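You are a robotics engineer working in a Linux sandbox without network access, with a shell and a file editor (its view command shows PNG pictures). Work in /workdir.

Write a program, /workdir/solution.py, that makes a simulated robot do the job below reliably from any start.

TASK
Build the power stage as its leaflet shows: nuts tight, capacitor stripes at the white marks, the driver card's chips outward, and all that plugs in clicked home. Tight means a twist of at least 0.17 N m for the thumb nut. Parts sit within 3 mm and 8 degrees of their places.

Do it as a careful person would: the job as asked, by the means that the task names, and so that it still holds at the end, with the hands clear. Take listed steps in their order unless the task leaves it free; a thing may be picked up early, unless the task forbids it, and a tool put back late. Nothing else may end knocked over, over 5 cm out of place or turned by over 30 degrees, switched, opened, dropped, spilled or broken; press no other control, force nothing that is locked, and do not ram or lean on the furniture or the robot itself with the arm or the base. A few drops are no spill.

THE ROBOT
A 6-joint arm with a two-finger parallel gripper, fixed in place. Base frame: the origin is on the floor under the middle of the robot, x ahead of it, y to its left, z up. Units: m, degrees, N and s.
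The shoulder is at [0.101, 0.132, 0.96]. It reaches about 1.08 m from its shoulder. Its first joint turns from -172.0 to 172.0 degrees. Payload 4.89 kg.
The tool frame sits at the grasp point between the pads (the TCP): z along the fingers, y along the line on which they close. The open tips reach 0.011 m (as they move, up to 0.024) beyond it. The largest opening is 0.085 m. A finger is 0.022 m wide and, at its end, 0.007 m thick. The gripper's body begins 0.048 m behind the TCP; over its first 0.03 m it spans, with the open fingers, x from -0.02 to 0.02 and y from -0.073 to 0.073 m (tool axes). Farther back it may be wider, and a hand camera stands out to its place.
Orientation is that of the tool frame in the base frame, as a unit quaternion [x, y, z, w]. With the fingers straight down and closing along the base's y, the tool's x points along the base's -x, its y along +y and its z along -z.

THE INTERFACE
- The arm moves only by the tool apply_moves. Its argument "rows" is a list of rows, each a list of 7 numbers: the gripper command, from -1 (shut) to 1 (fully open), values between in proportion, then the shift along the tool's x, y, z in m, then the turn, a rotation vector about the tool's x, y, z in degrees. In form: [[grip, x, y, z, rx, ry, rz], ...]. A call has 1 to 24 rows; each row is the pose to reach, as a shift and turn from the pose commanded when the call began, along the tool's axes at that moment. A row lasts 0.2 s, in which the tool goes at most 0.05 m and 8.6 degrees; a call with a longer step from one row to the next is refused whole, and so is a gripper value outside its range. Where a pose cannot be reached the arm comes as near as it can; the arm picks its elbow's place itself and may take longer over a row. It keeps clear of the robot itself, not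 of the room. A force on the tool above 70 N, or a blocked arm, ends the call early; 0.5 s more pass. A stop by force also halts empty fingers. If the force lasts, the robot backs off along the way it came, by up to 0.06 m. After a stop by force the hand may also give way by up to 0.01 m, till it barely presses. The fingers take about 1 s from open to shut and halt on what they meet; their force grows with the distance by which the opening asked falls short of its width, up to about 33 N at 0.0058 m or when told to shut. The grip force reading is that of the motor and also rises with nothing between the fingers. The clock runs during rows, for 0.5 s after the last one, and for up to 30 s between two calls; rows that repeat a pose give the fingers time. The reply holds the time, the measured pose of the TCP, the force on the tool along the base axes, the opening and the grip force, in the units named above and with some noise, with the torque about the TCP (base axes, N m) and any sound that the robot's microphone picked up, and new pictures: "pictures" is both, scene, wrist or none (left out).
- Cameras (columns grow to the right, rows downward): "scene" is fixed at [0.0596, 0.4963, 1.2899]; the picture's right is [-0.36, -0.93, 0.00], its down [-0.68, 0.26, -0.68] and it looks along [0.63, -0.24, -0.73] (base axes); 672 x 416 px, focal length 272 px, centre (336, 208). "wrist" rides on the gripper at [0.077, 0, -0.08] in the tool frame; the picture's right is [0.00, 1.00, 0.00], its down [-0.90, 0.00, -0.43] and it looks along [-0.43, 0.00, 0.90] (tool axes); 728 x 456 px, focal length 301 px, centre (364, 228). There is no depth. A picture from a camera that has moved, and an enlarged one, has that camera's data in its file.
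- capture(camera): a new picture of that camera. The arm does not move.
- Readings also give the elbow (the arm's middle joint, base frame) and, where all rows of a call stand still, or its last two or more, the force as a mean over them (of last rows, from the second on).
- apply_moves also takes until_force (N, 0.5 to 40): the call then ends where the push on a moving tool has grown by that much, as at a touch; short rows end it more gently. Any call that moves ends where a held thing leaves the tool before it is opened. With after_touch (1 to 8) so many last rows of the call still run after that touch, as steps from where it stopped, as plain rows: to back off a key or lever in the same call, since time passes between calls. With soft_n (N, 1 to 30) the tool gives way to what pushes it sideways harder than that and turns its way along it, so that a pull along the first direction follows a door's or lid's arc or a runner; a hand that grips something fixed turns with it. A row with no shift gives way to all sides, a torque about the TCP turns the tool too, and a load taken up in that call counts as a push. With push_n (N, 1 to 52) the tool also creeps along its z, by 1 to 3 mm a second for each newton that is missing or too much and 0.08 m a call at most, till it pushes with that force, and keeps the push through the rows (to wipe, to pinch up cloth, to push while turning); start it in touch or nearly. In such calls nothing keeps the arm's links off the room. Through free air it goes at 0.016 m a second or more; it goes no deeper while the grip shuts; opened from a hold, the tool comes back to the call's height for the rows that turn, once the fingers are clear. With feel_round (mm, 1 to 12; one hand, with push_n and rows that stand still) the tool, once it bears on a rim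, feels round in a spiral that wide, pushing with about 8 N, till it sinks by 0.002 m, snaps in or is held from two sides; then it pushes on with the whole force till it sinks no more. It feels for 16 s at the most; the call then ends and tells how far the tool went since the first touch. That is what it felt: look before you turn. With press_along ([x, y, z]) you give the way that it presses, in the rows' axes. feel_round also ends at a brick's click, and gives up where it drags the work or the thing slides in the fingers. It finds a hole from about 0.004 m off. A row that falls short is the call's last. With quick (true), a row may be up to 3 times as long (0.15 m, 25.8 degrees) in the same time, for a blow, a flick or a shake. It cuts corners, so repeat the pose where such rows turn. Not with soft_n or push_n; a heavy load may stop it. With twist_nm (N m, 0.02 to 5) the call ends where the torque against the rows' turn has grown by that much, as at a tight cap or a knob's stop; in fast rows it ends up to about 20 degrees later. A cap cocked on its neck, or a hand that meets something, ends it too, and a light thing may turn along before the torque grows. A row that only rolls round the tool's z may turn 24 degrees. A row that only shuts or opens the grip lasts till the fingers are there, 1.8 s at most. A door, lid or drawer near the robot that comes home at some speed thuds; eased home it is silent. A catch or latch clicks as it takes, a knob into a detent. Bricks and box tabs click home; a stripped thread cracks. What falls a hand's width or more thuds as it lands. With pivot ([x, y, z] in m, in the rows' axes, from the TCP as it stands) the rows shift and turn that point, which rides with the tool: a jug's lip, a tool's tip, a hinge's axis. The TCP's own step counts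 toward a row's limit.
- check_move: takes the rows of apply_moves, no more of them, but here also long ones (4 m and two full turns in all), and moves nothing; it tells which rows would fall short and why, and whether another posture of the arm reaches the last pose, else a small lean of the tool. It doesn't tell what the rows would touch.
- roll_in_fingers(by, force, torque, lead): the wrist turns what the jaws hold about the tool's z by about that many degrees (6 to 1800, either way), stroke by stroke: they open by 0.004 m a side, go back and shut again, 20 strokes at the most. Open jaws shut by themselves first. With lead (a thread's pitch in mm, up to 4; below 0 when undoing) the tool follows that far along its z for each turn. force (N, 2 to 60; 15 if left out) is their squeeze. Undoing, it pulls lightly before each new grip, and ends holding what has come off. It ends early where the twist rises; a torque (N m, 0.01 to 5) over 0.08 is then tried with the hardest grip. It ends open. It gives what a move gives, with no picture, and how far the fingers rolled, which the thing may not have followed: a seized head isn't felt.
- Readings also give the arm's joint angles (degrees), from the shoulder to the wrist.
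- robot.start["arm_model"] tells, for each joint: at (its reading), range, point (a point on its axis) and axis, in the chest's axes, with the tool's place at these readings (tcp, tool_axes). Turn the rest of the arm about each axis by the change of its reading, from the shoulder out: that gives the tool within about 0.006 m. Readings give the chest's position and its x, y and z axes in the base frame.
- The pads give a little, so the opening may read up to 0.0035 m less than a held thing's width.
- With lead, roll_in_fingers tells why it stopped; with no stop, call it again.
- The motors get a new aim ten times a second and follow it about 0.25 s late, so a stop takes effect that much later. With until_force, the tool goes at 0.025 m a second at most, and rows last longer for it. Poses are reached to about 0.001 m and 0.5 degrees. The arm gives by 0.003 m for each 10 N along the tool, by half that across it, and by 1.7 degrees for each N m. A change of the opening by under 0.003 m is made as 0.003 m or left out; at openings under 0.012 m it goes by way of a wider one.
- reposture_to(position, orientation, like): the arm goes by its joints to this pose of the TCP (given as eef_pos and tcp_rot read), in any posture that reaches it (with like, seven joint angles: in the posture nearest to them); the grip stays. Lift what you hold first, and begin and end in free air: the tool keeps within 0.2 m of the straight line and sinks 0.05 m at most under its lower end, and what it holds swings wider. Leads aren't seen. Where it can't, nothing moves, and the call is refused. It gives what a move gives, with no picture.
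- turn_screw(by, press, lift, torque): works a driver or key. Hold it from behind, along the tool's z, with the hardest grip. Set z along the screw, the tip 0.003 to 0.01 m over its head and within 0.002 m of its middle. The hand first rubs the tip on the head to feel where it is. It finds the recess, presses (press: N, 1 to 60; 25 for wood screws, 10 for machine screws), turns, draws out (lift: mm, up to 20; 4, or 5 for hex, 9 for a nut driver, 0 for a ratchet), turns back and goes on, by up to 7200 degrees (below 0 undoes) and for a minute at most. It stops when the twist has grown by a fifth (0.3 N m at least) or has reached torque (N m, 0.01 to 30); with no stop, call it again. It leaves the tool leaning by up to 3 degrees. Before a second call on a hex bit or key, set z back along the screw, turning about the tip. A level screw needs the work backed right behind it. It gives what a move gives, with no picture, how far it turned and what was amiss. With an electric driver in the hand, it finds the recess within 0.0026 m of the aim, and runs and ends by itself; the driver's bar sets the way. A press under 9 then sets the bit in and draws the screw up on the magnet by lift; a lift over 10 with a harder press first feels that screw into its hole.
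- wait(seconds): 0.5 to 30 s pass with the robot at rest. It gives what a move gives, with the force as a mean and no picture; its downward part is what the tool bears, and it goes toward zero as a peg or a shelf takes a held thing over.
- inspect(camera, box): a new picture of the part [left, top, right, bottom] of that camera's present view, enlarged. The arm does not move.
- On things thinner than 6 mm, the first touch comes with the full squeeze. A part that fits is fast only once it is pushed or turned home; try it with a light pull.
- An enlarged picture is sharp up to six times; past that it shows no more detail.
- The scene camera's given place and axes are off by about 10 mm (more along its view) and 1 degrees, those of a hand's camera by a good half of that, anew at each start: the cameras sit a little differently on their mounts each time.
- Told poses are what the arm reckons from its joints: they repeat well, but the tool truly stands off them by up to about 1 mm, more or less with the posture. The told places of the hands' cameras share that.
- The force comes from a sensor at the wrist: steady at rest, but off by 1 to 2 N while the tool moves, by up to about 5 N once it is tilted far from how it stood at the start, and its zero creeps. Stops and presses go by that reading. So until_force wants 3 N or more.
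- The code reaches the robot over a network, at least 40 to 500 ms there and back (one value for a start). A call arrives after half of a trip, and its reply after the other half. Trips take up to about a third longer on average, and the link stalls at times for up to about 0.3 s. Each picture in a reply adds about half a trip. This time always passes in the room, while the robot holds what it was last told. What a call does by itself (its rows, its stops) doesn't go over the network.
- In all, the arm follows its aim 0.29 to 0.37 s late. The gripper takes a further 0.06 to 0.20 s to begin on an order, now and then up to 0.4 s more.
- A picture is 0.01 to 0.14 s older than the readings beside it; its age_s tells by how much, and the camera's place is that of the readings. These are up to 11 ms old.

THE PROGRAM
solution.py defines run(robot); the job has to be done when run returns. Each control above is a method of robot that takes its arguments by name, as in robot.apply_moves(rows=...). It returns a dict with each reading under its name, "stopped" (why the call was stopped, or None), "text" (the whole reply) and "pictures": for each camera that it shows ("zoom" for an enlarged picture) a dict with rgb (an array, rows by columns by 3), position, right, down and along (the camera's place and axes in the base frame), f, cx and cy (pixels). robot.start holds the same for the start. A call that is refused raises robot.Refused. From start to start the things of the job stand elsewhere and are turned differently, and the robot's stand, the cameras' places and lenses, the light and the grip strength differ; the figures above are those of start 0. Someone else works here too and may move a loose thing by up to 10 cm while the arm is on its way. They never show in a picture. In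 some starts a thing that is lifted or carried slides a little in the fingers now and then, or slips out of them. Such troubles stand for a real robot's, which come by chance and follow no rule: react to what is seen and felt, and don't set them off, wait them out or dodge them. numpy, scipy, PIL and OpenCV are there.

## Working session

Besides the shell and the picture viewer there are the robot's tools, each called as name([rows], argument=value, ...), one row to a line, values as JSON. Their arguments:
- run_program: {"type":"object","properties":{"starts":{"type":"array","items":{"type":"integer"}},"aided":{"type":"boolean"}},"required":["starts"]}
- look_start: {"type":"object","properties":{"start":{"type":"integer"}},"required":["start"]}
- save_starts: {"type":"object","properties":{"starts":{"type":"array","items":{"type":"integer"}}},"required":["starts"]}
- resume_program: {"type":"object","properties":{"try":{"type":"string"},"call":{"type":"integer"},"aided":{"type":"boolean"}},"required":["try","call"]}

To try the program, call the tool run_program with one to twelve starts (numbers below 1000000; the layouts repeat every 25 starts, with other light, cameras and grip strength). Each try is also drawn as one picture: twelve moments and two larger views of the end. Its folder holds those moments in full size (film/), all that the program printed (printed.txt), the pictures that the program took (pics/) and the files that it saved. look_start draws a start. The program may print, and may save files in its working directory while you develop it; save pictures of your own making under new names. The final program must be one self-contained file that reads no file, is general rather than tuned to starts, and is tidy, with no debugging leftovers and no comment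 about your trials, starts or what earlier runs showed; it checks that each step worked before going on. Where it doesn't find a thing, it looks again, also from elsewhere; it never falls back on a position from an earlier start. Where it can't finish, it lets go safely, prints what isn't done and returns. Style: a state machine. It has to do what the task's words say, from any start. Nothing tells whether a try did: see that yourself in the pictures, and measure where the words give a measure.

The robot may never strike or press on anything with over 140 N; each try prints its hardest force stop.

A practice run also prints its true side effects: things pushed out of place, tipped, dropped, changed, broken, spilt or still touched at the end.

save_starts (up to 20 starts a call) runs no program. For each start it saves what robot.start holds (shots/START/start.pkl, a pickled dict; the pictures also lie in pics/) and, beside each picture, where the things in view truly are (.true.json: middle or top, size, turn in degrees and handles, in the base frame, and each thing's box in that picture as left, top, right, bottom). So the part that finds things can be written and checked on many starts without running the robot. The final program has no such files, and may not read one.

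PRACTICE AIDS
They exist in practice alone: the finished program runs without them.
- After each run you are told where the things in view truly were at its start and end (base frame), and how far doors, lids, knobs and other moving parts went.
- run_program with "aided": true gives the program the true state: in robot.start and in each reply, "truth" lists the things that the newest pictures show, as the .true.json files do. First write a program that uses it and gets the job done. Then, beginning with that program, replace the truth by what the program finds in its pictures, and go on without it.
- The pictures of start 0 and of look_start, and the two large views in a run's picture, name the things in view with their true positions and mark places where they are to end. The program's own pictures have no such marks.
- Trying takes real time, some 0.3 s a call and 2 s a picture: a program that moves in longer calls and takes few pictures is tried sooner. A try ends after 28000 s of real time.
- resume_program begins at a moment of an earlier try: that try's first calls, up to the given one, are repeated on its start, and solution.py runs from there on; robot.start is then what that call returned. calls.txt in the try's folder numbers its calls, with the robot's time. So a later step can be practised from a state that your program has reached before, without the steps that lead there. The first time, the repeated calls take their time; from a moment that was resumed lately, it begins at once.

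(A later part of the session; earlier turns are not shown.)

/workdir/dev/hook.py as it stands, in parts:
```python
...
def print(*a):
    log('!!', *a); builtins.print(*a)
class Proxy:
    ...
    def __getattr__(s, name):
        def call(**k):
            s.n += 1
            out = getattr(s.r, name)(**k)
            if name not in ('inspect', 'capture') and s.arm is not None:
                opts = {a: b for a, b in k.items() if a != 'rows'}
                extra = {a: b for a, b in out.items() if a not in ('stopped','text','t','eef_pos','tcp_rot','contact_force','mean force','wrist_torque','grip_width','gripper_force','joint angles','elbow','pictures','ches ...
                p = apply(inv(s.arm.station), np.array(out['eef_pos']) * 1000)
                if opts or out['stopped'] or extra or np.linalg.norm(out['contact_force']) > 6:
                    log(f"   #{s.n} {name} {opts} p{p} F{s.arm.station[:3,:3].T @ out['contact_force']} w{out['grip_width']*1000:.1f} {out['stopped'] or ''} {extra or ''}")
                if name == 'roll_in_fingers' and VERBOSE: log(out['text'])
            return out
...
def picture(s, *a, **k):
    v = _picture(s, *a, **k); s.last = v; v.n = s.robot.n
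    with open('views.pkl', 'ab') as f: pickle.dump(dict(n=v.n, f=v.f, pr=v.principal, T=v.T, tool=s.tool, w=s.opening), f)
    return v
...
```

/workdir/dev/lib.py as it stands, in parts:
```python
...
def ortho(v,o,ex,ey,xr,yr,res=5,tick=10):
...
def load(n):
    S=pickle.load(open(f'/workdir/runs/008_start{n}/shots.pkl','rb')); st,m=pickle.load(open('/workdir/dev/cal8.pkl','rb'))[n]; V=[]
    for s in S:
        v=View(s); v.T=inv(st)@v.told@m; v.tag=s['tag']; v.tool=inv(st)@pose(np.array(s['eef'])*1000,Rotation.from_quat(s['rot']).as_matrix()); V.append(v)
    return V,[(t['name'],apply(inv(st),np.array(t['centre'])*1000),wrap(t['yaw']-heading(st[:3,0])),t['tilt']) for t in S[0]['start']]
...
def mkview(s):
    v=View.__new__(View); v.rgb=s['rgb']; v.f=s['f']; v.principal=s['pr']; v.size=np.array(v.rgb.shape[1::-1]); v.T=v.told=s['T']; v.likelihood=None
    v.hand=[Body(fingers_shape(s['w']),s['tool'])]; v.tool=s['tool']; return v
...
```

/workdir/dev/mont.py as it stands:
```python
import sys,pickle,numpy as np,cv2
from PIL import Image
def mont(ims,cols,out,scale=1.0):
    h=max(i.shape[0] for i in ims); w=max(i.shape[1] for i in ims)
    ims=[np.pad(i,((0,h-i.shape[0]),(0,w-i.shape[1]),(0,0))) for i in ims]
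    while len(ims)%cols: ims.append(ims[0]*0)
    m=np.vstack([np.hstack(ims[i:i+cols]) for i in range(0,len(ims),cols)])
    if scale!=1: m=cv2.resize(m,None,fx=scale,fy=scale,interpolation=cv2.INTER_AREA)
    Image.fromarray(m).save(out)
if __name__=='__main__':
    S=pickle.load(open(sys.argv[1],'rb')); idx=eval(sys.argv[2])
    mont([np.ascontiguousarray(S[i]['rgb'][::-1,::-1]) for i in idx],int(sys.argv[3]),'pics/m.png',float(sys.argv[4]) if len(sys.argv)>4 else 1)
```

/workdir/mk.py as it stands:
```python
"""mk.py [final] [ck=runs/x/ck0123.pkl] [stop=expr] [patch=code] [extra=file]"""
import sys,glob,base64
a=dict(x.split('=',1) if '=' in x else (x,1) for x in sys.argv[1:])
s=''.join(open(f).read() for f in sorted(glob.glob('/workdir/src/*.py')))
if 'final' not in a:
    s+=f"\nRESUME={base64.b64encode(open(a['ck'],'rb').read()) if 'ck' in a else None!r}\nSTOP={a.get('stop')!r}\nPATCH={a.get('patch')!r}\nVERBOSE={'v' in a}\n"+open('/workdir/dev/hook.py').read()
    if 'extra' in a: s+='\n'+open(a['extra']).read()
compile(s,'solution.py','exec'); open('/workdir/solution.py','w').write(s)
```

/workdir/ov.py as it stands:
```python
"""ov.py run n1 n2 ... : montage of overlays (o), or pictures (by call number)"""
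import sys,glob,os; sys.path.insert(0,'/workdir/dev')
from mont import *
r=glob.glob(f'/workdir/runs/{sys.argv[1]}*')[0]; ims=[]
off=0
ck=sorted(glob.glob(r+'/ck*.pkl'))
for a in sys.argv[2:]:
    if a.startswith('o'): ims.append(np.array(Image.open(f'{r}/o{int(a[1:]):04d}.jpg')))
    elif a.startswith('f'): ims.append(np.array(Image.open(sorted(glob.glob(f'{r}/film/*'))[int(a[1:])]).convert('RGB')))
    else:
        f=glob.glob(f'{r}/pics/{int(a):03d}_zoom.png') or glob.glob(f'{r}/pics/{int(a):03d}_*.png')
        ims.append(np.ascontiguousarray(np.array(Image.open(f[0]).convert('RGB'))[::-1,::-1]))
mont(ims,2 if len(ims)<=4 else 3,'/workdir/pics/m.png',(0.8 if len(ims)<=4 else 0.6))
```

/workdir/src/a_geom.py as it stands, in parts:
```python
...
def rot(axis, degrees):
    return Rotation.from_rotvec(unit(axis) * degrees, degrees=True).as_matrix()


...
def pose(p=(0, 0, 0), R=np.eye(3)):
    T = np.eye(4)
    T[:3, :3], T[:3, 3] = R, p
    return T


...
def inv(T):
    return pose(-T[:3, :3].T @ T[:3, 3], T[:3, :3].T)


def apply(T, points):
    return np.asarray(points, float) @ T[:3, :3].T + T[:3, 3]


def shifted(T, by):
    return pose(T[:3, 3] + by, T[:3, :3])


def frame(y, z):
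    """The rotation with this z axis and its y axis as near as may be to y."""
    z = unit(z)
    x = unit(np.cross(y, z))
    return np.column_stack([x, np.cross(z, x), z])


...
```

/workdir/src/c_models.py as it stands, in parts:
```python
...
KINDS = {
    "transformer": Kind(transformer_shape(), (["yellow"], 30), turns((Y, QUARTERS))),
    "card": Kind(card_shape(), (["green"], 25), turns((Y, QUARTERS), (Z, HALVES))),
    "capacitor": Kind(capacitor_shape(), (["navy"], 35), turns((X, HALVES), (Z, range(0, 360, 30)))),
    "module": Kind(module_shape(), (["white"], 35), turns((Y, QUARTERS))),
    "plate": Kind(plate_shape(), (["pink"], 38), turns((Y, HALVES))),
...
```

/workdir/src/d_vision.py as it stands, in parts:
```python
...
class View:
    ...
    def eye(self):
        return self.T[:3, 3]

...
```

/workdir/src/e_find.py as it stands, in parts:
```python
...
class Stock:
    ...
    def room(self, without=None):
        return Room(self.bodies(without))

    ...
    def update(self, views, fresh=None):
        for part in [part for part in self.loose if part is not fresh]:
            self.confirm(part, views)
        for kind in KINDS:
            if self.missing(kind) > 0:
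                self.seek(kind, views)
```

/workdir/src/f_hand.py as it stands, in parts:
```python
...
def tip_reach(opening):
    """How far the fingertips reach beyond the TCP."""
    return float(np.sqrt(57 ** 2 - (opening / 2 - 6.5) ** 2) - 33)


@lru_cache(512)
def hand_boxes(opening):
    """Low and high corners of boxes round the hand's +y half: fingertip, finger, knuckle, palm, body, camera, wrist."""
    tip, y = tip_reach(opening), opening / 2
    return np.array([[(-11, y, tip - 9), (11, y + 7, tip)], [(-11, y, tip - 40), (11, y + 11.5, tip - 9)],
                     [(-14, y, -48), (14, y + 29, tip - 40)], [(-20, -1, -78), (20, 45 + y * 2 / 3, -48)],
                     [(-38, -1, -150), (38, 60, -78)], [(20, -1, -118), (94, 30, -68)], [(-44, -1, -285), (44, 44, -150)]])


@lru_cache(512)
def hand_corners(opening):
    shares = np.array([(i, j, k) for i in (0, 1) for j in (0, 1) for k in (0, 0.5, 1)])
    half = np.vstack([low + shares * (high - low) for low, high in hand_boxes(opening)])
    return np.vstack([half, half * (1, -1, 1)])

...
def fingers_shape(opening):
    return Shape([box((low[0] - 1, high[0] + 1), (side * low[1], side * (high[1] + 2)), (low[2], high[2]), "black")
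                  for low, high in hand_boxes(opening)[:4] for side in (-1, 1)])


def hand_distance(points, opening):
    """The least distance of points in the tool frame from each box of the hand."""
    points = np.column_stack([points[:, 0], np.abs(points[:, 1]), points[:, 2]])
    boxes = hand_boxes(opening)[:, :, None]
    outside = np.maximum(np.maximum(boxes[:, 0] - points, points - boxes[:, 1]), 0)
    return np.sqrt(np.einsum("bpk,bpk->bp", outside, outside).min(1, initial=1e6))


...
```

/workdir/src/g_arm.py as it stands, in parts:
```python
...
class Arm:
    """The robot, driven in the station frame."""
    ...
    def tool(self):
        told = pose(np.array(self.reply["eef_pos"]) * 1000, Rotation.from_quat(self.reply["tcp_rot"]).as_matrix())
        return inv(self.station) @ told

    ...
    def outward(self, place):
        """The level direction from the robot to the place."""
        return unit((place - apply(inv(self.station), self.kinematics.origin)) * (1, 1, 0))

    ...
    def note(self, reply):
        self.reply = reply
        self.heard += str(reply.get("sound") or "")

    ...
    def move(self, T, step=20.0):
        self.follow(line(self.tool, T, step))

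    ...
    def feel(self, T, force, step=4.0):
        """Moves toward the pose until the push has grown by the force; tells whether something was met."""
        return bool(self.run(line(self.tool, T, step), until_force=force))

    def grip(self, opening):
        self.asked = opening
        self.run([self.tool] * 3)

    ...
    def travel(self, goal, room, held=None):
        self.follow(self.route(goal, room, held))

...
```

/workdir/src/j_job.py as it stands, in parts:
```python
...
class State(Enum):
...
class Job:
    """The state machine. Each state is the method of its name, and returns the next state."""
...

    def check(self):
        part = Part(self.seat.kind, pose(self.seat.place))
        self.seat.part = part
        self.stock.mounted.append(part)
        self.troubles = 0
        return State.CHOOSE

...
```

```bash
cd /workdir/runs/013_start0; cut -c1-700 log.txt
```

```text
#31 t70 INSERT plate
   sight #33 moved [ 0.42 -0.63 -0.64] r[0.05 0.3  0.46] e0.84 chassis [ 0.07 -0.25  0.05]
   settle x1 err [0.01 0.73 0.74] 0.28
   sight #35 moved [ 0.01 -0.08  0.06] r[ 0.05 -0.02  0.06] e0.85 chassis [ 0.08 -0.2   0.12]
   settle x3 err [-0.08  0.24  0.3 ] 0.07
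   #39 apply_moves {'until_force': 6} p[-106.09    0.37   69.88] F[ 0.36 -0.92  2.7 ] w37.9  
   let go at [-105.34   -0.13   51.22] r[  -0.31   -0.16 -180.  ]
#41 t90 CHECK plate
#41 t90 CHOOSE plate
#41 t90 LOCATE plate
   plate [-269.54   39.26    9.12] tilt 0.4 e0.96 c2.88 -> w38 o52 0>0 cost 11 goal [-45.   0.  46.]
#45 t96 GRASP plate
   #49 apply_moves {'until_force': 7} p[-269.51   39.23   33.98] F[-0.35 -0.92  0.2 ] w51.9  
   #50 apply_moves {'until_force': 7} p[-270.43   38.73   27.78] F[ 0.14 -0.28  0.1 ] w51.9  
   w38.0 held [-0.35 -0.03  0.3 ] r[-0.08 -0.12  0.22] at [-269.84   39.36    9.17]
#52 t109 INSERT plate
   sight #54 moved [-0.11 -0.58 -0.56] r[-0.03  0.33 -0.24] e0.84 chassis [ 0.11 -0.03 -0.09]
   settle x1 err [ 0.24 -0.18  0.22] 0.40
   sight #56 moved [-0.21 -0.04 -0.1 ] r[-0.01  0.1  -0.04] e0.84 chassis [ 0.21  0.07 -0.12]
   settle x3 err [0.03 0.66 0.05] 0.44
   #60 apply_moves {'until_force': 6} p[-45.63  -0.29  69.78] F[-0.21 -0.78  2.3 ] w37.9  
   let go at [-44.99   0.65  50.54] r[ 0.4   0.07 -0.16]
#62 t127 CHECK plate
#62 t127 CHOOSE plate
#62 t127 LOCATE module
   module [-373.35 -156.63   19.29] tilt 0.2 e0.86 c1.86 -> w33 o47 0>0 cost 0 goal [-105.    0.   48.]
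#66 t134 GRASP module
   #70 apply_moves {'until_force': 7} p[-373.71 -157.05   36.38] F[-0.07  0.07  0.1 ] w47.2  
   #71 apply_moves {'until_force': 7} p[-372.58 -156.63   30.38] F[ 0.   -0.57  0.  ] w47.2  
   w33.0 held [-0.55  0.14  0.26] r[ 0.26 -0.19  0.16] at [-373.19 -156.69   19.3 ]
#73 t148 INSERT module
   sight #75 moved [-0.74 -0.72 -0.39] r[-0.09  0.04 -0.11] e0.78 chassis [ 0.07 -0.16  0.06]
   settle x1 err [-0.56  0.56  0.33] 0.12
   sight #77 moved [-0.15 -0.05  0.05] r[-0.03  0.01 -0.01] e0.78 chassis [-0.02  0.12  0.12]
   settle x3 err [ 0.01 -0.13 -0.28] 0.14
   #81 apply_moves {'until_force': 6} p[-105.81   -0.9    78.48] F[-0.14 -0.14  0.  ] w32.8 stopped in row 16: the force on the tool changed by as much as was asked; the commanded pose now lies on the row's line, as far along as the tool got {'stopped in row 16': "the force on the tool changed by as much as was asked; the commanded pose now lies on the row's line, as far along as the tool got"}
   #82 apply_moves {'until_force': 28} p[-105.74   -0.97   78.28] F[-0.41 -7.35 24.6 ] w32.8  
   let go at [-105.04    0.5    48.24] r[   0.15    0.05 -179.91]
#84 t172 CHECK module
#84 t172 CHOOSE module
#84 t172 LOCATE module
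   module [-264.49 -110.15   18.76] tilt 0.3 e0.81 c1.59 -> w33 o47 0>0 cost 0 goal [-45.   0.  48.]
#88 t178 GRASP module
   #92 apply_moves {'until_force': 7} p[-264.48 -110.17   36.68] F[-0.35 -0.5   0.4 ] w46.8  
   #93 apply_moves {'until_force': 7} p[-265.33 -110.6    29.28] F[-0.14 -0.28  0.6 ] w46.8  
   w33.0 held [-0.56  0.05 -0.35] r[ 0.1   0.04 -0.23] at [-264.58 -110.17   18.82]
#95 t192 INSERT module
   sight #97 moved [ 0.58 -0.33 -0.76] r[-0.08 -0.1   0.02] e0.78 chassis [ 0.09  0.03 -0.07]
   settle x1 err [-0.43 -0.79  0.25] 0.29
   sight #99 moved [-0.1  -0.48  0.19] r[-0.04 -0.04 -0.02] e0.79 chassis [ 0.15 -0.01 -0.18]
   settle x3 err [-0.43  0.33 -0.83] 0.46
   #103 apply_moves {'until_force': 6} p[-46.27   0.63  77.58] F[ 0.   -0.14  3.2 ] w33.2  
   #104 apply_moves {'until_force': 28} p[-46.27   0.48  77.38] F[ 0.07 -1.48  0.6 ] w32.8 stopped in row 10: the force on the tool changed by as much as was asked; the commanded pose now lies on the row's line, as far along as the tool got {'stopped in row 10': "the force on the tool changed by as much as was asked; the commanded pose now lies on the row's line, as far along as the tool got"}
   let go at [-45.62   0.76  48.19] r[0.45 0.24 0.27]
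#106 t215 CHECK module
#106 t215 CHOOSE module
#106 t215 LOCATE nut
   nut [-119.53 -150.04   20.5 ] tilt 0.0 e0.94 c2.53 -> w24.3 o38 0>0 cost 0 goal [-105.  -40.   53.]
#110 t222 GRASP nut
   #114 apply_moves {'until_force': 7} p[-119.38 -150.13   58.08] F[-0.57 -0.28  0.8 ] w38.4  
   #115 apply_moves {'until_force': 7} p[-119.59 -150.06   52.58] F[-0.    0.28  0.5 ] w38.4  
   w24.0 held [ 0.3  -0.1   0.67] r[-0.11 -0.07 -0.1 ] at [-119.3  -150.01   20.49]
#117 t236 INSERT nut
   sight #119 moved [-1.22 -0.78  0.14] r[ 0.29  0.42 -0.  ] e0.90 chassis [ 0.17 -0.09  0.06]
   settle x1 err [ 0.7   0.23 -0.01] 0.41
   sight #121 moved [-0.08  0.24  0.07] r[ 0.17  0.02 -0.  ] e0.87 chassis [-0.01 -0.28  0.03]
   settle x3 err [-0.25  0.14  0.35] 0.20
   #125 apply_moves {'until_force': 6} p[-105.3   -41.63  110.48] F[-0.28 -0.57  0.9 ] w24.4 stopped in row 10: the force on the tool changed by as much as was asked; the commanded pose now lies on the row's line, as far along as the tool got {'stopped in row 10': "the force on the tool changed by as much as was asked; the commanded pose now lies on the row's line, as far along as the tool got"}
   let go at [-105.25  -40.35   57.38] r[ 0.15  0.18 75.27]
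#127 t256 TIGHTEN nut
   #130 apply_moves {'until_force': 7} p[-105.09  -40.43  116.08] F[ 0.07 -0.21  0.2 ] w36.0  
   #131 roll_in_fingers {'by': 720, 'force': 20, 'torque': 0.24, 'lead': 1.0} p[-105.38  -40.71  115.38] F[ 0.07 -0.64 -0.2 ] w36.0  {'fingers rolled': 720.0, 'strokes': 6}
t: 311.7
eef_pos: [0.5664, 0.5874, 0.8644]
tcp_rot: [-0.38, 0.925, 0.004, 0.002]
contact_force: [-0.4, -0.5, -0.2]
mean force: [-0.38, -0.47, -0.09]
wrist_torque: [0.06, -0.04, 0.0]
grip_width: 0.036
gripper_force: 0.1
joint angles: [39.2, 45.2, 0.0, 67.9, 113.4, 89.7, -5.6]
elbow: [0.289, 0.196, 1.2589]
chest position: [0.0, 0.0, 0.96]
chest axes: [[1.0, 0.0, 0.0], [0.0, 1.0, 0.0], [0.0, 0.0, 1.0]]
fingers rolled: 720.0
strokes: 6
   #132 roll_in_fingers {'by': 720, 'force': 20, 'torque': 0.24, 'lead': 1.0} p[-105.23  -40.99  114.28] F[-0.07 -0.92  0.  ] w36.0  {'fingers rolled': 720.0, 'strokes': 6}
t: 366.4
eef_pos: [0.5663, 0.5871, 0.8633]
tcp_rot: [-0.378, 0.926, 0.004, 0.005]
contact_force: [-0.7, -0.6, 0.0]
mean force: [-0.54, -0.56, 0.03]
wrist_torque: [0.09, -0.07, 0.02]
grip_width: 0.036
gripper_force: 0.2
joint angles: [39.2, 45.1, 0.0, 68.3, 114.1, 89.8, -5.2]
elbow: [0.289, 0.196, 1.2599]
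chest position: [0.0, 0.0, 0.96]
chest axes: [[1.0, 0.0, 0.0], [0.0, 1.0, 0.0], [0.0, 0.0, 1.0]]
fingers rolled: 720.0
strokes: 6
   #133 roll_in_fingers {'by': 720, 'force': 20, 'torque': 0.24, 'lead': 1.0} p[-105.45  -40.92  113.28] F[ 0.14 -0.71 -0.3 ] w36.0  {'fingers rolled': 720.0, 'strokes': 6}
t: 420.9
eef_pos: [0.5662, 0.5873, 0.8623]
tcp_rot: [-0.384, 0.924, 0.003, 0.004]
contact_force: [-0.4, -0.6, -0.3]
mean force: [-0.28, -0.57, -0.1]
wrist_torque: [0.07, -0.07, 0.0]
grip_width: 0.036
gripper_force: 0.0
joint angles: [39.2, 45.2, 0.0, 68.3, 114.1, 89.8, -5.9]
elbow: [0.289, 0.196, 1.2599]
chest position: [0.0, 0.0, 0.96]
chest axes: [[1.0, 0.0, 0.0], [0.0, 1.0, 0.0], [0.0, 0.0, 1.0]]
fingers rolled: 720.0
strokes: 6
#134 t422 CHECK nut
#134 t422 CHOOSE nut
```

```bash
cd /workdir; cat > /tmp/x.py <<'EOF'
def tighten(self):
    arm=self.arm
    T=arm.tool; T[2,3]=111.2
    arm.move(T); arm.picture(2,280)
    for _ in range(2):
        arm.note(self.robot.roll_in_fingers(by=720, force=25, torque=0.24, lead=0.8))
    arm.picture(2,280)
    return None
Job.tighten=tighten
EOF
sed -i "s/if name == 'roll_in_fingers' and VERBOSE: log(out\['text'\])/if name == 'roll_in_fingers' and VERBOSE: log(out['wrist_torque'], out['text'].split('1.0]]')[-1])/; s/ {out\['stopped'\] or ''} {extra or ''}/ {(out['stopped'] or '')[:60]} {extra or ''}/; s/ if a not in ('stopped',/ if not a.startswith('stopped') and a not in ('stopped',/" dev/hook.py; python3 mk.py v ck=runs/013_start0/ck0127.pkl extra=/tmp/x.py
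```

```text
(no output)
```

resume_program(try="013_start0", call=133)

```text
start 0: the program ran to its end; ended at 450 s after 5 calls; force stops 0; side effects: none; picture: runs/014_start0/film.png
truly, at the start (base frame, m): pink insulator plate middle [0.507, 0.762, 0.759], turned -45.0 degrees; white switching module middle [0.404, 0.652, 0.769], turned -41.0 degrees; pink insulator plate middle [0.454, 0.815, 0.759], turned -45.0 degrees; white switching module middle [0.295, 0.697, 0.769], turned -146.0 degrees; small square fan middle [0.348, 0.786, 0.78], turned -37.0 degrees; thumb nut middle [0.411, 0.526, 0.76], turned -86.0 degrees; thumb nut middle [0.479, 0.521, 0.77], turned -45.0 degrees; thumb nut middle [0.514, 0.486, 0.77], turned -45.0 degrees; thumb nut middle [0.569, 0.464, 0.76], turned -121.0 degrees; red bus bar middle [0.663, 0.373, 0.766], turned -45.0 degrees; blue bus bar middle [0.631, 0.341, 0.766], turned -45.0 degrees; striped capacitor middle [0.769, 0.286, 0.768], turned -153.0 degrees; striped capacitor middle [0.765, 0.176, 0.767], turned -60.0 degrees; striped capacitor middle [0.933, 0.233, 0.768], turned 131.0 degrees; main transformer middle [0.909, 0.114, 0.762], turned -132.0 degrees; orange start relay middle [0.882, 0.179, 0.761], turned 39.0 degrees
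truly, at the end (base frame, m): pink insulator plate middle [0.638, 0.574, 0.797], turned -45.0 degrees; white switching module middle [0.637, 0.575, 0.817], turned -45.0 degrees; pink insulator plate middle [0.595, 0.617, 0.797], turned -45.0 degrees; white switching module middle [0.595, 0.617, 0.817], turned 135.0 degrees; small square fan middle [0.348, 0.786, 0.78], turned -37.0 degrees; thumb nut middle [0.411, 0.526, 0.76], turned -86.0 degrees; thumb nut middle [0.567, 0.588, 0.823], turned 152.0 degrees; thumb nut middle [0.514, 0.486, 0.77], turned -45.0 degrees; thumb nut middle [0.569, 0.464, 0.76], turned -121.0 degrees; red bus bar middle [0.663, 0.373, 0.766], turned -45.0 degrees; blue bus bar middle [0.631, 0.341, 0.766], turned -45.0 degrees; striped capacitor middle [0.769, 0.286, 0.768], turned -153.0 degrees; striped capacitor middle [0.765, 0.176, 0.767], turned -59.0 degrees; striped capacitor middle [0.933, 0.233, 0.768], turned 131.0 degrees; main transformer middle [0.909, 0.114, 0.762], turned -132.0 degrees; orange start relay middle [0.882, 0.179, 0.761], turned 39.0 degrees
```

```bash
cd /workdir/runs/014_start0; cut -c1-700 log.txt; ls pics; cd /workdir; python3 ov.py 014 $(ls runs/014_start0/pics/*png | tail -2 | xargs -n1 basename | cut -c1-3)
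```

```text
#127 t421 TIGHTEN nut
   #130 roll_in_fingers {'by': 720, 'force': 25, 'torque': 0.24, 'lead': 0.8} p[-105.45  -40.92  111.68] F[ 0.35 -0.64  0.3 ] w36.0 the twist at the wrist rose to the torque asked for {'fingers rolled': 9.0, 'strokes': 2}
[0.09, -0.01, 0.02] 
fingers rolled: 9.0
strokes: 2
stopped: the twist at the wrist rose to the torque asked for
   #131 roll_in_fingers {'by': 720, 'force': 25, 'torque': 0.24, 'lead': 0.8} p[-105.45  -40.92  111.78] F[-0.35 -0.5  -0.3 ] w36.0 the twist at the wrist rose to the torque asked for {'fingers rolled': 0.0, 'strokes': 2}
[0.03, -0.07, 0.0] 
fingers rolled: 0.0
strokes: 2
stopped: the twist at the wrist rose to the torque asked for
170_zoom.json
170_zoom.png
174_zoom.json
174_zoom.png
```

View /workdir/pics/m.png

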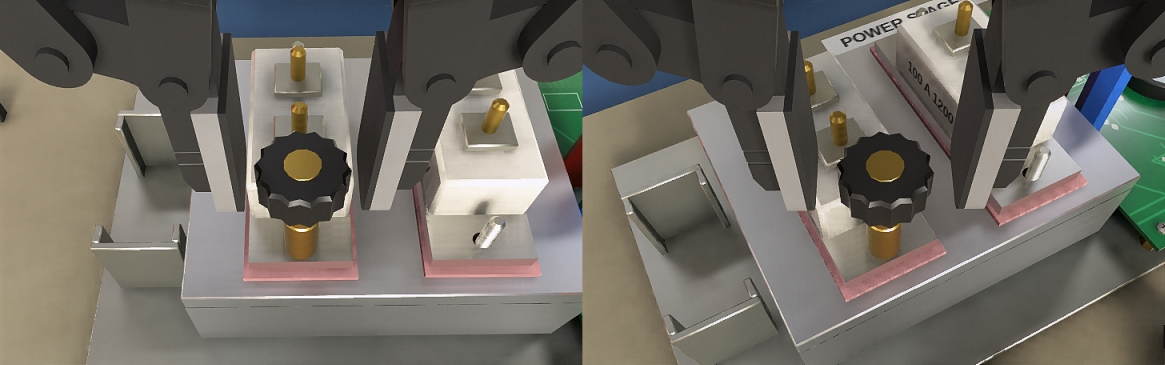

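```bash
cd /workdir; cat > /tmp/a.py <<'EOF'
exec(open('/workdir/dev/lib.py').read())
f=open('runs/014_start0/views.pkl','rb'); s=pickle.load(f); s['rgb']=(255*(np.array(Image.open('runs/014_start0/pics/170_zoom.png').convert('RGB'))/255)**0.6).astype(np.uint8)
s['T']=inv(s['tool'])@s['T']; s['tool']=np.eye(4); v=mkview(s); print(s['w'],tip_reach(s['w']))
mont([ortho(v,(x,0,0),-Y,-Z,(-55,55),(-35,45),6,5) for x in (11,7)],2,'pics/m.png')
EOF
python3 /tmp/a.py
```

```text
30.0 23.362664947640653
```

View /workdir/pics/m.png

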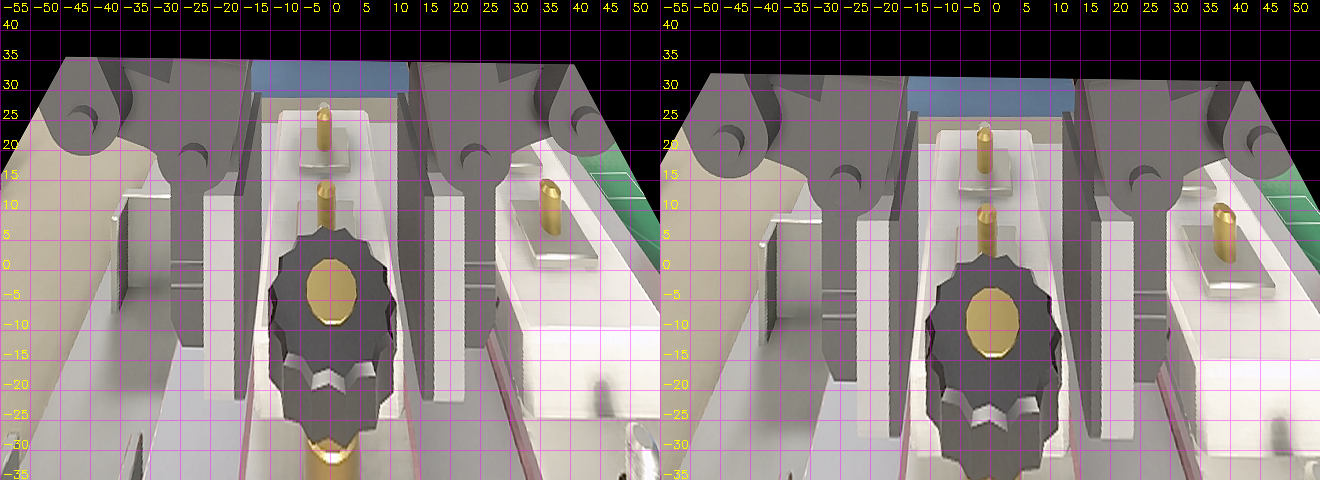

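```bash
cd /workdir; python3 - <<'EOF'
s=open('/workdir/src/f_hand.py').read()
s=s.replace('''[[(-11, y, tip - 9), (11, y + 7, tip)], [(-11, y, tip - 40), (11, y + 11.5, tip - 9)],
                     [(-14, y, -48), (14, y + 29, tip - 40)],''','''[[(-11, y, tip - 39), (11, y + 7, tip)], [(-8, y, tip - 39), (8, y + 13, tip - 5)],
                     [(-14, y, -48), (14, y + 34, tip - 39)],''').replace("fingertip, finger, knuckle","pad, finger, knuckle")
open('/workdir/src/f_hand.py','w').write(s)
s=open('/workdir/src/j_job.py').read()
a=s.index('    def tighten('); b=s.index('    def check(')
s=s[:a]+'''    def tighten(self):
        arm = self.arm
        top = np.array(self.seat.place) + 41 * Z
        T = pose(top + (tip_reach(24) - 5.7) * Z, frame(X, -Z))
        T = min((T, T @ pose(R=rot(Z, 180))), key=lambda T: T[:3, 0] @ arm.outward(top))
        arm.asked = 36
        arm.travel(shifted(T, 40 * Z), self.stock.room())
        arm.picture(2, 250)
        arm.feel(T, 7)
        for _ in range(8):
            arm.note(self.robot.roll_in_fingers(by=720, force=25, torque=0.24, lead=0.7))
            if arm.reply["stopped"]:
                break
            arm.move(pose(T[:3, 3], arm.tool[:3, :3]))
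        arm.move(shifted(arm.tool, 40 * Z), 10)
        return State.CHECK

'''+s[b:]
open('/workdir/src/j_job.py','w').write(s)
EOF
tail -2 runs/014_start0/calls.txt; python3 mk.py ck=runs/013_start0/ck0134.pkl "patch=j.robot.n=138; j.arm.move(shifted(j.arm.tool,40*Z),10)"
```

```text
137 449.6 s roll_in_fingers
138 449.8 s inspect
```

resume_program(try="014_start0", call=138)

```text
start 0: the program ran to its end; ended at 920 s after 74 calls; force stops 0; side effects: ps nut0 is still touched; picture: runs/015_start0/film.png
truly, at the start (base frame, m): pink insulator plate middle [0.507, 0.762, 0.759], turned -45.0 degrees; white switching module middle [0.404, 0.652, 0.769], turned -41.0 degrees; pink insulator plate middle [0.454, 0.815, 0.759], turned -45.0 degrees; white switching module middle [0.295, 0.697, 0.769], turned -146.0 degrees; small square fan middle [0.348, 0.786, 0.78], turned -37.0 degrees; thumb nut middle [0.411, 0.526, 0.76], turned -86.0 degrees; thumb nut middle [0.479, 0.521, 0.77], turned -45.0 degrees; thumb nut middle [0.514, 0.486, 0.77], turned -45.0 degrees; thumb nut middle [0.569, 0.464, 0.76], turned -121.0 degrees; red bus bar middle [0.663, 0.373, 0.766], turned -45.0 degrees; blue bus bar middle [0.631, 0.341, 0.766], turned -45.0 degrees; striped capacitor middle [0.769, 0.286, 0.768], turned -153.0 degrees; striped capacitor middle [0.765, 0.176, 0.767], turned -60.0 degrees; striped capacitor middle [0.933, 0.233, 0.768], turned 131.0 degrees; main transformer middle [0.909, 0.114, 0.762], turned -132.0 degrees; orange start relay middle [0.882, 0.179, 0.761], turned 39.0 degrees
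truly, at the end (base frame, m): pink insulator plate middle [0.638, 0.574, 0.797], turned -46.0 degrees; white switching module middle [0.637, 0.575, 0.817], turned -45.0 degrees; pink insulator plate middle [0.595, 0.617, 0.797], turned -45.0 degrees; white switching module middle [0.595, 0.617, 0.817], turned 135.0 degrees; small square fan middle [0.348, 0.786, 0.78], turned -37.0 degrees; thumb nut middle [0.609, 0.545, 0.823], turned -173.0 degrees; thumb nut middle [0.566, 0.588, 0.823], turned 153.0 degrees; thumb nut middle [0.623, 0.644, 0.823], turned 157.0 degrees; thumb nut middle [0.569, 0.464, 0.76], turned -121.0 degrees; red bus bar middle [0.663, 0.373, 0.766], turned -45.0 degrees; blue bus bar middle [0.631, 0.341, 0.766], turned -45.0 degrees; striped capacitor middle [0.769, 0.286, 0.768], turned -153.0 degrees; striped capacitor middle [0.765, 0.176, 0.767], turned -59.0 degrees; striped capacitor middle [0.933, 0.233, 0.768], turned 131.0 degrees; main transformer middle [0.909, 0.114, 0.762], turned -132.0 degrees; orange start relay middle [0.882, 0.179, 0.761], turned 39.0 degrees
GRASP: the fingers met something beside the nut
```

```bash
cd /workdir/runs/015_start0; grep -v -E "until_force': 7|CHOOSE|CHECK|settle x1" log.txt | sed "s/apply_moves //; s/: the force on the tool changed by as much//" | cut -c1-200
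```

```text
#139 t451 LOCATE nut
   nut [ -69.48 -150.17   20.77] tilt 0.1 e0.96 c2.53 -> w24.3 o38 0>0 cost 0 goal [-105.   40.   53.]
#143 t459 GRASP nut
   w24.0 held [-0.16 -0.31  0.32] r[-0.34  0.19  0.01] at [ -69.19 -149.76   20.75]
#150 t473 INSERT nut
   sight #152 moved [-0.92 -0.63  0.28] r[ 0.23  0.2  -0.  ] e0.88 chassis [-0.24 -0.29  0.07]
   sight #154 moved [-0.42 -0.   -0.16] r[ 0.17  0.03 -0.  ] e0.88 chassis [-0.26  0.17  0.05]
   settle x3 err [-0.47  0.35  0.49] 0.51
   #158 {'until_force': 6} p[-105.67   38.2   110.38] F[ 0.43 -0.71  0.2 ] w23.9 stopped in row 11  
   let go at [-105.23   39.48   57.73] r[-0.42  0.22 14.8 ]
#160 t493 TIGHTEN nut
   #164 roll_in_fingers {'by': 720, 'force': 25, 'torque': 0.24, 'lead': 0.7} p[-105.46   39.26  111.08] F[ 0.57 -0.56  0.4 ] w36.0  {'fingers rolled': 720.0, 'strokes': 6}
   #166 roll_in_fingers {'by': 720, 'force': 25, 'torque': 0.24, 'lead': 0.7} p[-105.74   38.84  110.78] F[ 0.71 -0.14 -0.2 ] w37.2  {'fingers rolled': 720.0, 'strokes': 6}
   #168 roll_in_fingers {'by': 720, 'force': 25, 'torque': 0.24, 'lead': 0.7} p[-105.39   38.91  111.68] F[ 0.28 -0.28 -0.2 ] w36.0  {'fingers rolled': 720.0, 'strokes': 6}
   #170 roll_in_fingers {'by': 720, 'force': 25, 'torque': 0.24, 'lead': 0.7} p[-104.89   39.83  111.98] F[ 0.43 -0.56 -0.3 ] w36.0 the twist at the wrist rose to the torque asked for {'fingers rolled
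#171 t677 LOCATE nut
   nut [-170.93 -194.71    9.73] tilt 77.2 e0.94 c2.60 -> w24.3 o38 27>50 cost 53 goal [-45. -40.  53.]
#175 t684 GRASP nut
   w24.0 held [-0.29  0.29  0.95] r[ 0.35 -0.12 -0.09] at [-170.37 -194.84    9.73]
#182 t697 INSERT nut
   sight #185 moved [-0.52 -0.66 -0.59] r[ 0.04  0.66 -0.04] e0.92 chassis [-0.49  0.03 -0.05]
   sight #187 moved [-0.21 -0.19 -0.06] r[-0.03 -0.03  0.04] e0.99 chassis [-0.43  0.28 -0.09]
   settle x3 err [ 0.23 -0.35 -0.04] 0.30
   #191 {'until_force': 6} p[-45.81 -53.47 103.08] F[ 2.48 -2.47  1.9 ] w24.4 stopped in row 9 a 
   let go at [-45.02 -39.54  57.56] r[ -0.25   0.06 179.53]
#193 t718 TIGHTEN nut
   #197 roll_in_fingers {'by': 720, 'force': 25, 'torque': 0.24, 'lead': 0.7} p[-45.63 -40.81 111.38] F[ 0.21 -0.78 -0.2 ] w36.0  {'fingers rolled': 720.0, 'strokes': 6}
   #199 roll_in_fingers {'by': 720, 'force': 25, 'torque': 0.24, 'lead': 0.7} p[-45.77 -40.53 110.68] F[ 0.5  -0.35  0.6 ] w36.0  {'fingers rolled': 720.0, 'strokes': 6}
   #201 roll_in_fingers {'by': 720, 'force': 25, 'torque': 0.24, 'lead': 0.7} p[-45.98 -40.88 110.28] F[ 0.5  -0.07  0.9 ] w36.0  {'fingers rolled': 720.0, 'strokes': 6}
   #203 roll_in_fingers {'by': 720, 'force': 25, 'torque': 0.24, 'lead': 0.7} p[-45.49 -40.24 112.18] F[ 0.35 -0.21  0.7 ] w36.0 the twist at the wrist rose to the torque asked for {'fingers rolled': 
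#204 t904 LOCATE nut
   nut [ -15.19 -126.68    9.87] tilt 76.4 e0.96 c2.75 -> w24.3 o38 16>60 cost 54 goal [-45.  40.  53.]
#208 t909 GRASP nut
!! GRASP: the fingers met something beside the nut
#212 t920 RECOVER nut
#212 t920 FINISH nut
```

```bash
cd /workdir; tail -8 runs/015_start0/log.txt | cut -c1-200; cat >> dev/lib.py <<'EOF'
def ck(f):
    import io
    class U(pickle.Unpickler):
        def persistent_load(s, p): return KINDS[p[1]].shape if p[0] == 'shape' else globals()[p[1]]
    name,d,a,n,model=U(open(glob.glob(f)[0],'rb')).load()
    j=Job.__new__(Job); j.__dict__.update(d); j.arm=Arm.__new__(Arm); j.arm.__dict__.update(a); return j
def views(run):
    r=glob.glob(f'/workdir/runs/{run}*')[0]; f=open(r+'/views.pkl','rb'); out={}; L=[]
    while True:
        try: L.append(pickle.load(f))
        except EOFError: break
    P=sorted(glob.glob(r+'/pics/*_zoom.png'),key=lambda p:int(os.path.basename(p).split('_')[0]))[-len(L):]
    class D(dict):
        def __getitem__(s,n):
            d,p=dict.__getitem__(s,n); d['rgb']=np.array(Image.open(p).convert('RGB')); return mkview(d)
    return D({d['n']:(d,p) for d,p in zip(L,P)})
EOF
cat > /tmp/a.py <<'EOF'
exec(open('/workdir/dev/lib.py').read())
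j=ck('runs/015_start0/ck0212.pkl'); T=j.part.T@j.move.grip.T; print(T)
for m in j.stock.mounted[4:]:
    P=apply(inv(T)@m.T,m.shape.cloud); print(m.T[:3,3],hand_distance(P,38),apply(inv(T)@m.T,(0,0,41)))
EOF
python3 /tmp/a.py; ls runs/015_start0/film; python3 -c "
from PIL import Image
im=Image.open('runs/015_start0/film.png'); print(im.size); w,h=im.size; im.crop((0,int(h*0.55),w,h)).save('pics/m.png')"
```

```text
#204 t904 CHOOSE nut
#204 t904 LOCATE nut
   nut [ -15.19 -126.68    9.87] tilt 76.4 e0.96 c2.75 -> w24.3 o38 16>60 cost 54 goal [-45.  40.  53.]
#208 t909 GRASP nut
   #212 apply_moves {'until_force': 7} p[  -1.44 -109.38   36.98] F[ 1.63 -1.34  2.2 ] w38.4 stopped in row 5: the force on the tool changed by as much a 
!! GRASP: the fingers met something beside the nut
#212 t920 RECOVER nut
#212 t920 FINISH nut
[[  -0.579   -0.801   -0.151   -4.046]
 [  -0.765    0.598   -0.239 -110.824]
 [   0.282   -0.023   -0.959   29.428]
 [   0.       0.       0.       1.   ]]
[-105.  -40.   53.] [ 91.704  85.814  57.413  52.029  52.102  79.896 108.736] [ 22.493 121.718 -63.687]
[-105.   40.   53.] [145.971 141.152 110.631 101.473  97.549 139.57  132.395] [-38.7   169.562 -82.825]
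[-45. -40.  53.] [48.107 43.632 16.5    3.959  5.44  42.578 78.296] [-12.263  73.651 -72.718]
00_366s.png
01_421s.png
02_450s.png
03_473s.png
04_551s.png
05_606s.png
06_661s.png
07_697s.png
08_778s.png
09_832s.png
10_887s.png
11_920s.png
(1280, 1000)
```

View /workdir/pics/m.png

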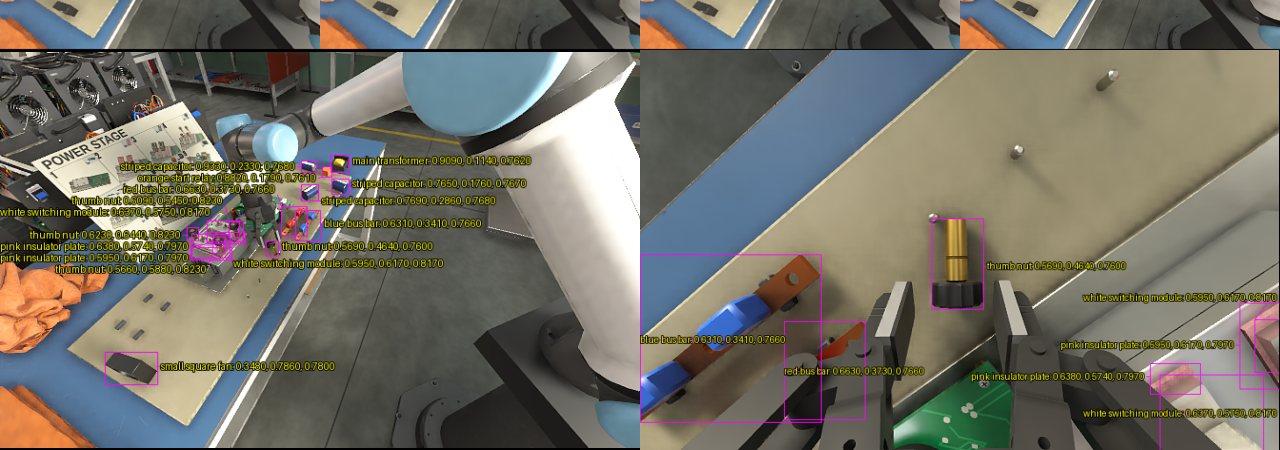

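```bash
cd /workdir; python3 - <<'EOF'
s=open('/workdir/src/f_hand.py').read()
a=s.index('def hand_boxes'); b=s.index('@lru_cache(512)\ndef hand_corners')
s=s[:a]+'''def hand_boxes(opening):
    """Low and high corners of boxes round the hand's +y half: pad, finger, four links, palm, body, camera, wrist."""
    tip, y = tip_reach(opening), opening / 2
    crank = np.radians(32.5) - np.arcsin((y - 6.5) / 57)
    joints = np.linspace((y + 25.6, tip - 51), (30.6 + 31.7 * np.cos(crank), -83.5 + 31.7 * np.sin(crank)), 5)
    links = [[(-13, y, back), (13, max(wide, y + 25.6) + 8.5, front)] for wide, back, front in
             ((joints[1, 0], joints[1, 1], tip - 40), (joints[2, 0], joints[2, 1], joints[1, 1]), (joints[4, 0], -96, joints[2, 1]))]
    return np.array([[(-11, y, tip - 39), (11, y + 7, tip)], [(-8, y, tip - 39), (8, y + 13, tip - 5)],
                     [(-20, y, -48), (20, y + 14, tip - 38)], *links, [(-20, -1, -78), (20, 42, -48)],
                     [(-38, -1, -150), (38, 46, -78)], [(20, -1, -118), (94, 30, -68)], [(-44, -1, -285), (44, 44, -150)]])


'''+s[b:]
s=s.replace("hand_boxes(opening)[:4]","hand_boxes(opening)[:7]")
open('/workdir/src/f_hand.py','w').write(s)
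EOF
python3 /tmp/a.py | tail -1;  python3 mk.py ck=runs/015_start0/ck0204.pkl; ls runs/015_start0/ck*
```

```text
[-45. -40.  53.] [48.107 43.632 32.393 14.148  9.143  0.    19.625 16.97  42.578 78.296] [-12.263  73.651 -72.718]
runs/015_start0/ck0139.pkl
runs/015_start0/ck0143.pkl
runs/015_start0/ck0150.pkl
runs/015_start0/ck0160.pkl
runs/015_start0/ck0171.pkl
runs/015_start0/ck0175.pkl
runs/015_start0/ck0182.pkl
runs/015_start0/ck0193.pkl
runs/015_start0/ck0204.pkl
runs/015_start0/ck0208.pkl
runs/015_start0/ck0212.pkl
```

resume_program(try="015_start0", call=204)

```text
start 0: the program ran to its end; ended at 14275 s after 5246 calls; force stops 0; side effects: ps relay is still touched; picture: runs/016_start0/film.png
truly, at the start (base frame, m): pink insulator plate middle [0.507, 0.762, 0.759], turned -45.0 degrees; white switching module middle [0.404, 0.652, 0.769], turned -41.0 degrees; pink insulator plate middle [0.454, 0.815, 0.759], turned -45.0 degrees; white switching module middle [0.295, 0.697, 0.769], turned -146.0 degrees; small square fan middle [0.348, 0.786, 0.78], turned -37.0 degrees; thumb nut middle [0.411, 0.526, 0.76], turned -86.0 degrees; thumb nut middle [0.479, 0.521, 0.77], turned -45.0 degrees; thumb nut middle [0.514, 0.486, 0.77], turned -45.0 degrees; thumb nut middle [0.569, 0.464, 0.76], turned -121.0 degrees; red bus bar middle [0.663, 0.373, 0.766], turned -45.0 degrees; blue bus bar middle [0.631, 0.341, 0.766], turned -45.0 degrees; striped capacitor middle [0.769, 0.286, 0.768], turned -153.0 degrees; striped capacitor middle [0.765, 0.176, 0.767], turned -60.0 degrees; striped capacitor middle [0.933, 0.233, 0.768], turned 131.0 degrees; main transformer middle [0.909, 0.114, 0.762], turned -132.0 degrees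; orange start relay middle [0.882, 0.179, 0.761], turned 39.0 degrees
truly, at the end (base frame, m): pink insulator plate middle [0.638, 0.574, 0.797], turned -46.0 degrees; white switching module middle [0.637, 0.575, 0.817], turned -45.0 degrees; pink insulator plate middle [0.595, 0.617, 0.797], turned -45.0 degrees; white switching module middle [0.595, 0.617, 0.817], turned 135.0 degrees; small square fan middle [0.348, 0.786, 0.78], turned -37.0 degrees; thumb nut middle [0.609, 0.546, 0.823], turned -173.0 degrees; thumb nut middle [0.567, 0.588, 0.823], turned 153.0 degrees; thumb nut middle [0.623, 0.645, 0.823], turned 157.0 degrees; thumb nut middle [0.666, 0.602, 0.823], turned -165.0 degrees; red bus bar middle [0.646, 0.582, 0.835], turned 135.0 degrees; blue bus bar middle [0.629, 0.565, 0.835], turned 135.0 degrees; striped capacitor middle [0.754, 0.525, 0.793], turned -46.0 degrees; striped capacitor middle [0.72, 0.491, 0.793], turned -45.0 degrees; striped capacitor middle [0.686, 0.457, 0.793], turned -45.0 degrees; main transformer middle [0.909, 0.114, 0.762], turned -132.0 degrees; orange start relay middle [0.763, 0.434, 0.789], turned 135.0 degrees
citor has moved.
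The capacitor has moved.
The capacitor has moved.
The capacitor has moved.
The capacitor has moved.
The capacitor has moved.
The capacitor has moved.
The capacitor has moved.
The capacitor has moved.
The capacitor has moved.
The capacitor has moved.
The capacitor has moved.
The capacitor has moved.
The capacitor has moved.
The capacitor has moved.
The capacitor has moved.
The capacitor has moved.
The capacitor has moved.
The capacitor has moved.
The capacitor has moved.
The capacitor has moved.
The capacitor has moved.
The capacitor has moved.
The capacitor has moved.
The capacitor has moved.
The capacitor has moved.
The capacitor has moved.
The capacitor has moved.
The capacitor has moved.
The capacitor has moved.
The capacitor has moved.
The capacitor has moved.
The capacitor has moved.
The capacitor has moved.
The capacitor has moved.
The capacitor has moved.
The capacitor has moved.
The capacitor has moved.
The capacitor has moved.
The capacitor has moved.
The capacitor has moved.
The capacitor has moved.
The capacitor has moved.
The capacitor has moved.
The capacitor has moved.
The capacitor has moved.
The capacitor has moved.
The capacitor has moved.
The capacitor has moved.
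The capacitor has moved.
The capacitor has moved.
The capacitor has moved.
The capacitor has moved.
The capacitor has moved.
The capacitor has moved.
The capacitor has moved.
The capacitor has moved.
The capacitor has moved.
The capacitor has moved.
The capacitor has moved.
The capacitor has moved.
The capacitor has moved.
The capacitor has moved.
The capacitor has moved.
The capacitor has moved.
The capacitor has moved.
The capacitor has moved.
The capacitor has moved.
The capacitor has moved.
The capacitor has moved.
The capacitor has moved.
The capacitor has moved.
The capacitor has moved.
The capacitor has moved.
The capacitor has moved.
The capacitor has moved.
The capacitor has moved.
The capacitor has moved.
The capacitor has moved.
The capacitor has moved.
The capacitor has moved.
The capacitor has moved.
The capacitor has moved.
The capacitor has moved.
The capacitor has moved.
The capacitor has moved.
The capacitor has moved.
The capacitor has moved.
The capacitor has moved.
The capacitor has moved.
The capacitor has moved.
The capacitor has moved.
The capacitor has moved.
The capacitor has moved.
The capacitor has moved.
The capacitor has moved.
The capacitor has moved.
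The capacitor has moved.
The capacitor has moved.
INSERT: the relay does not go in
```

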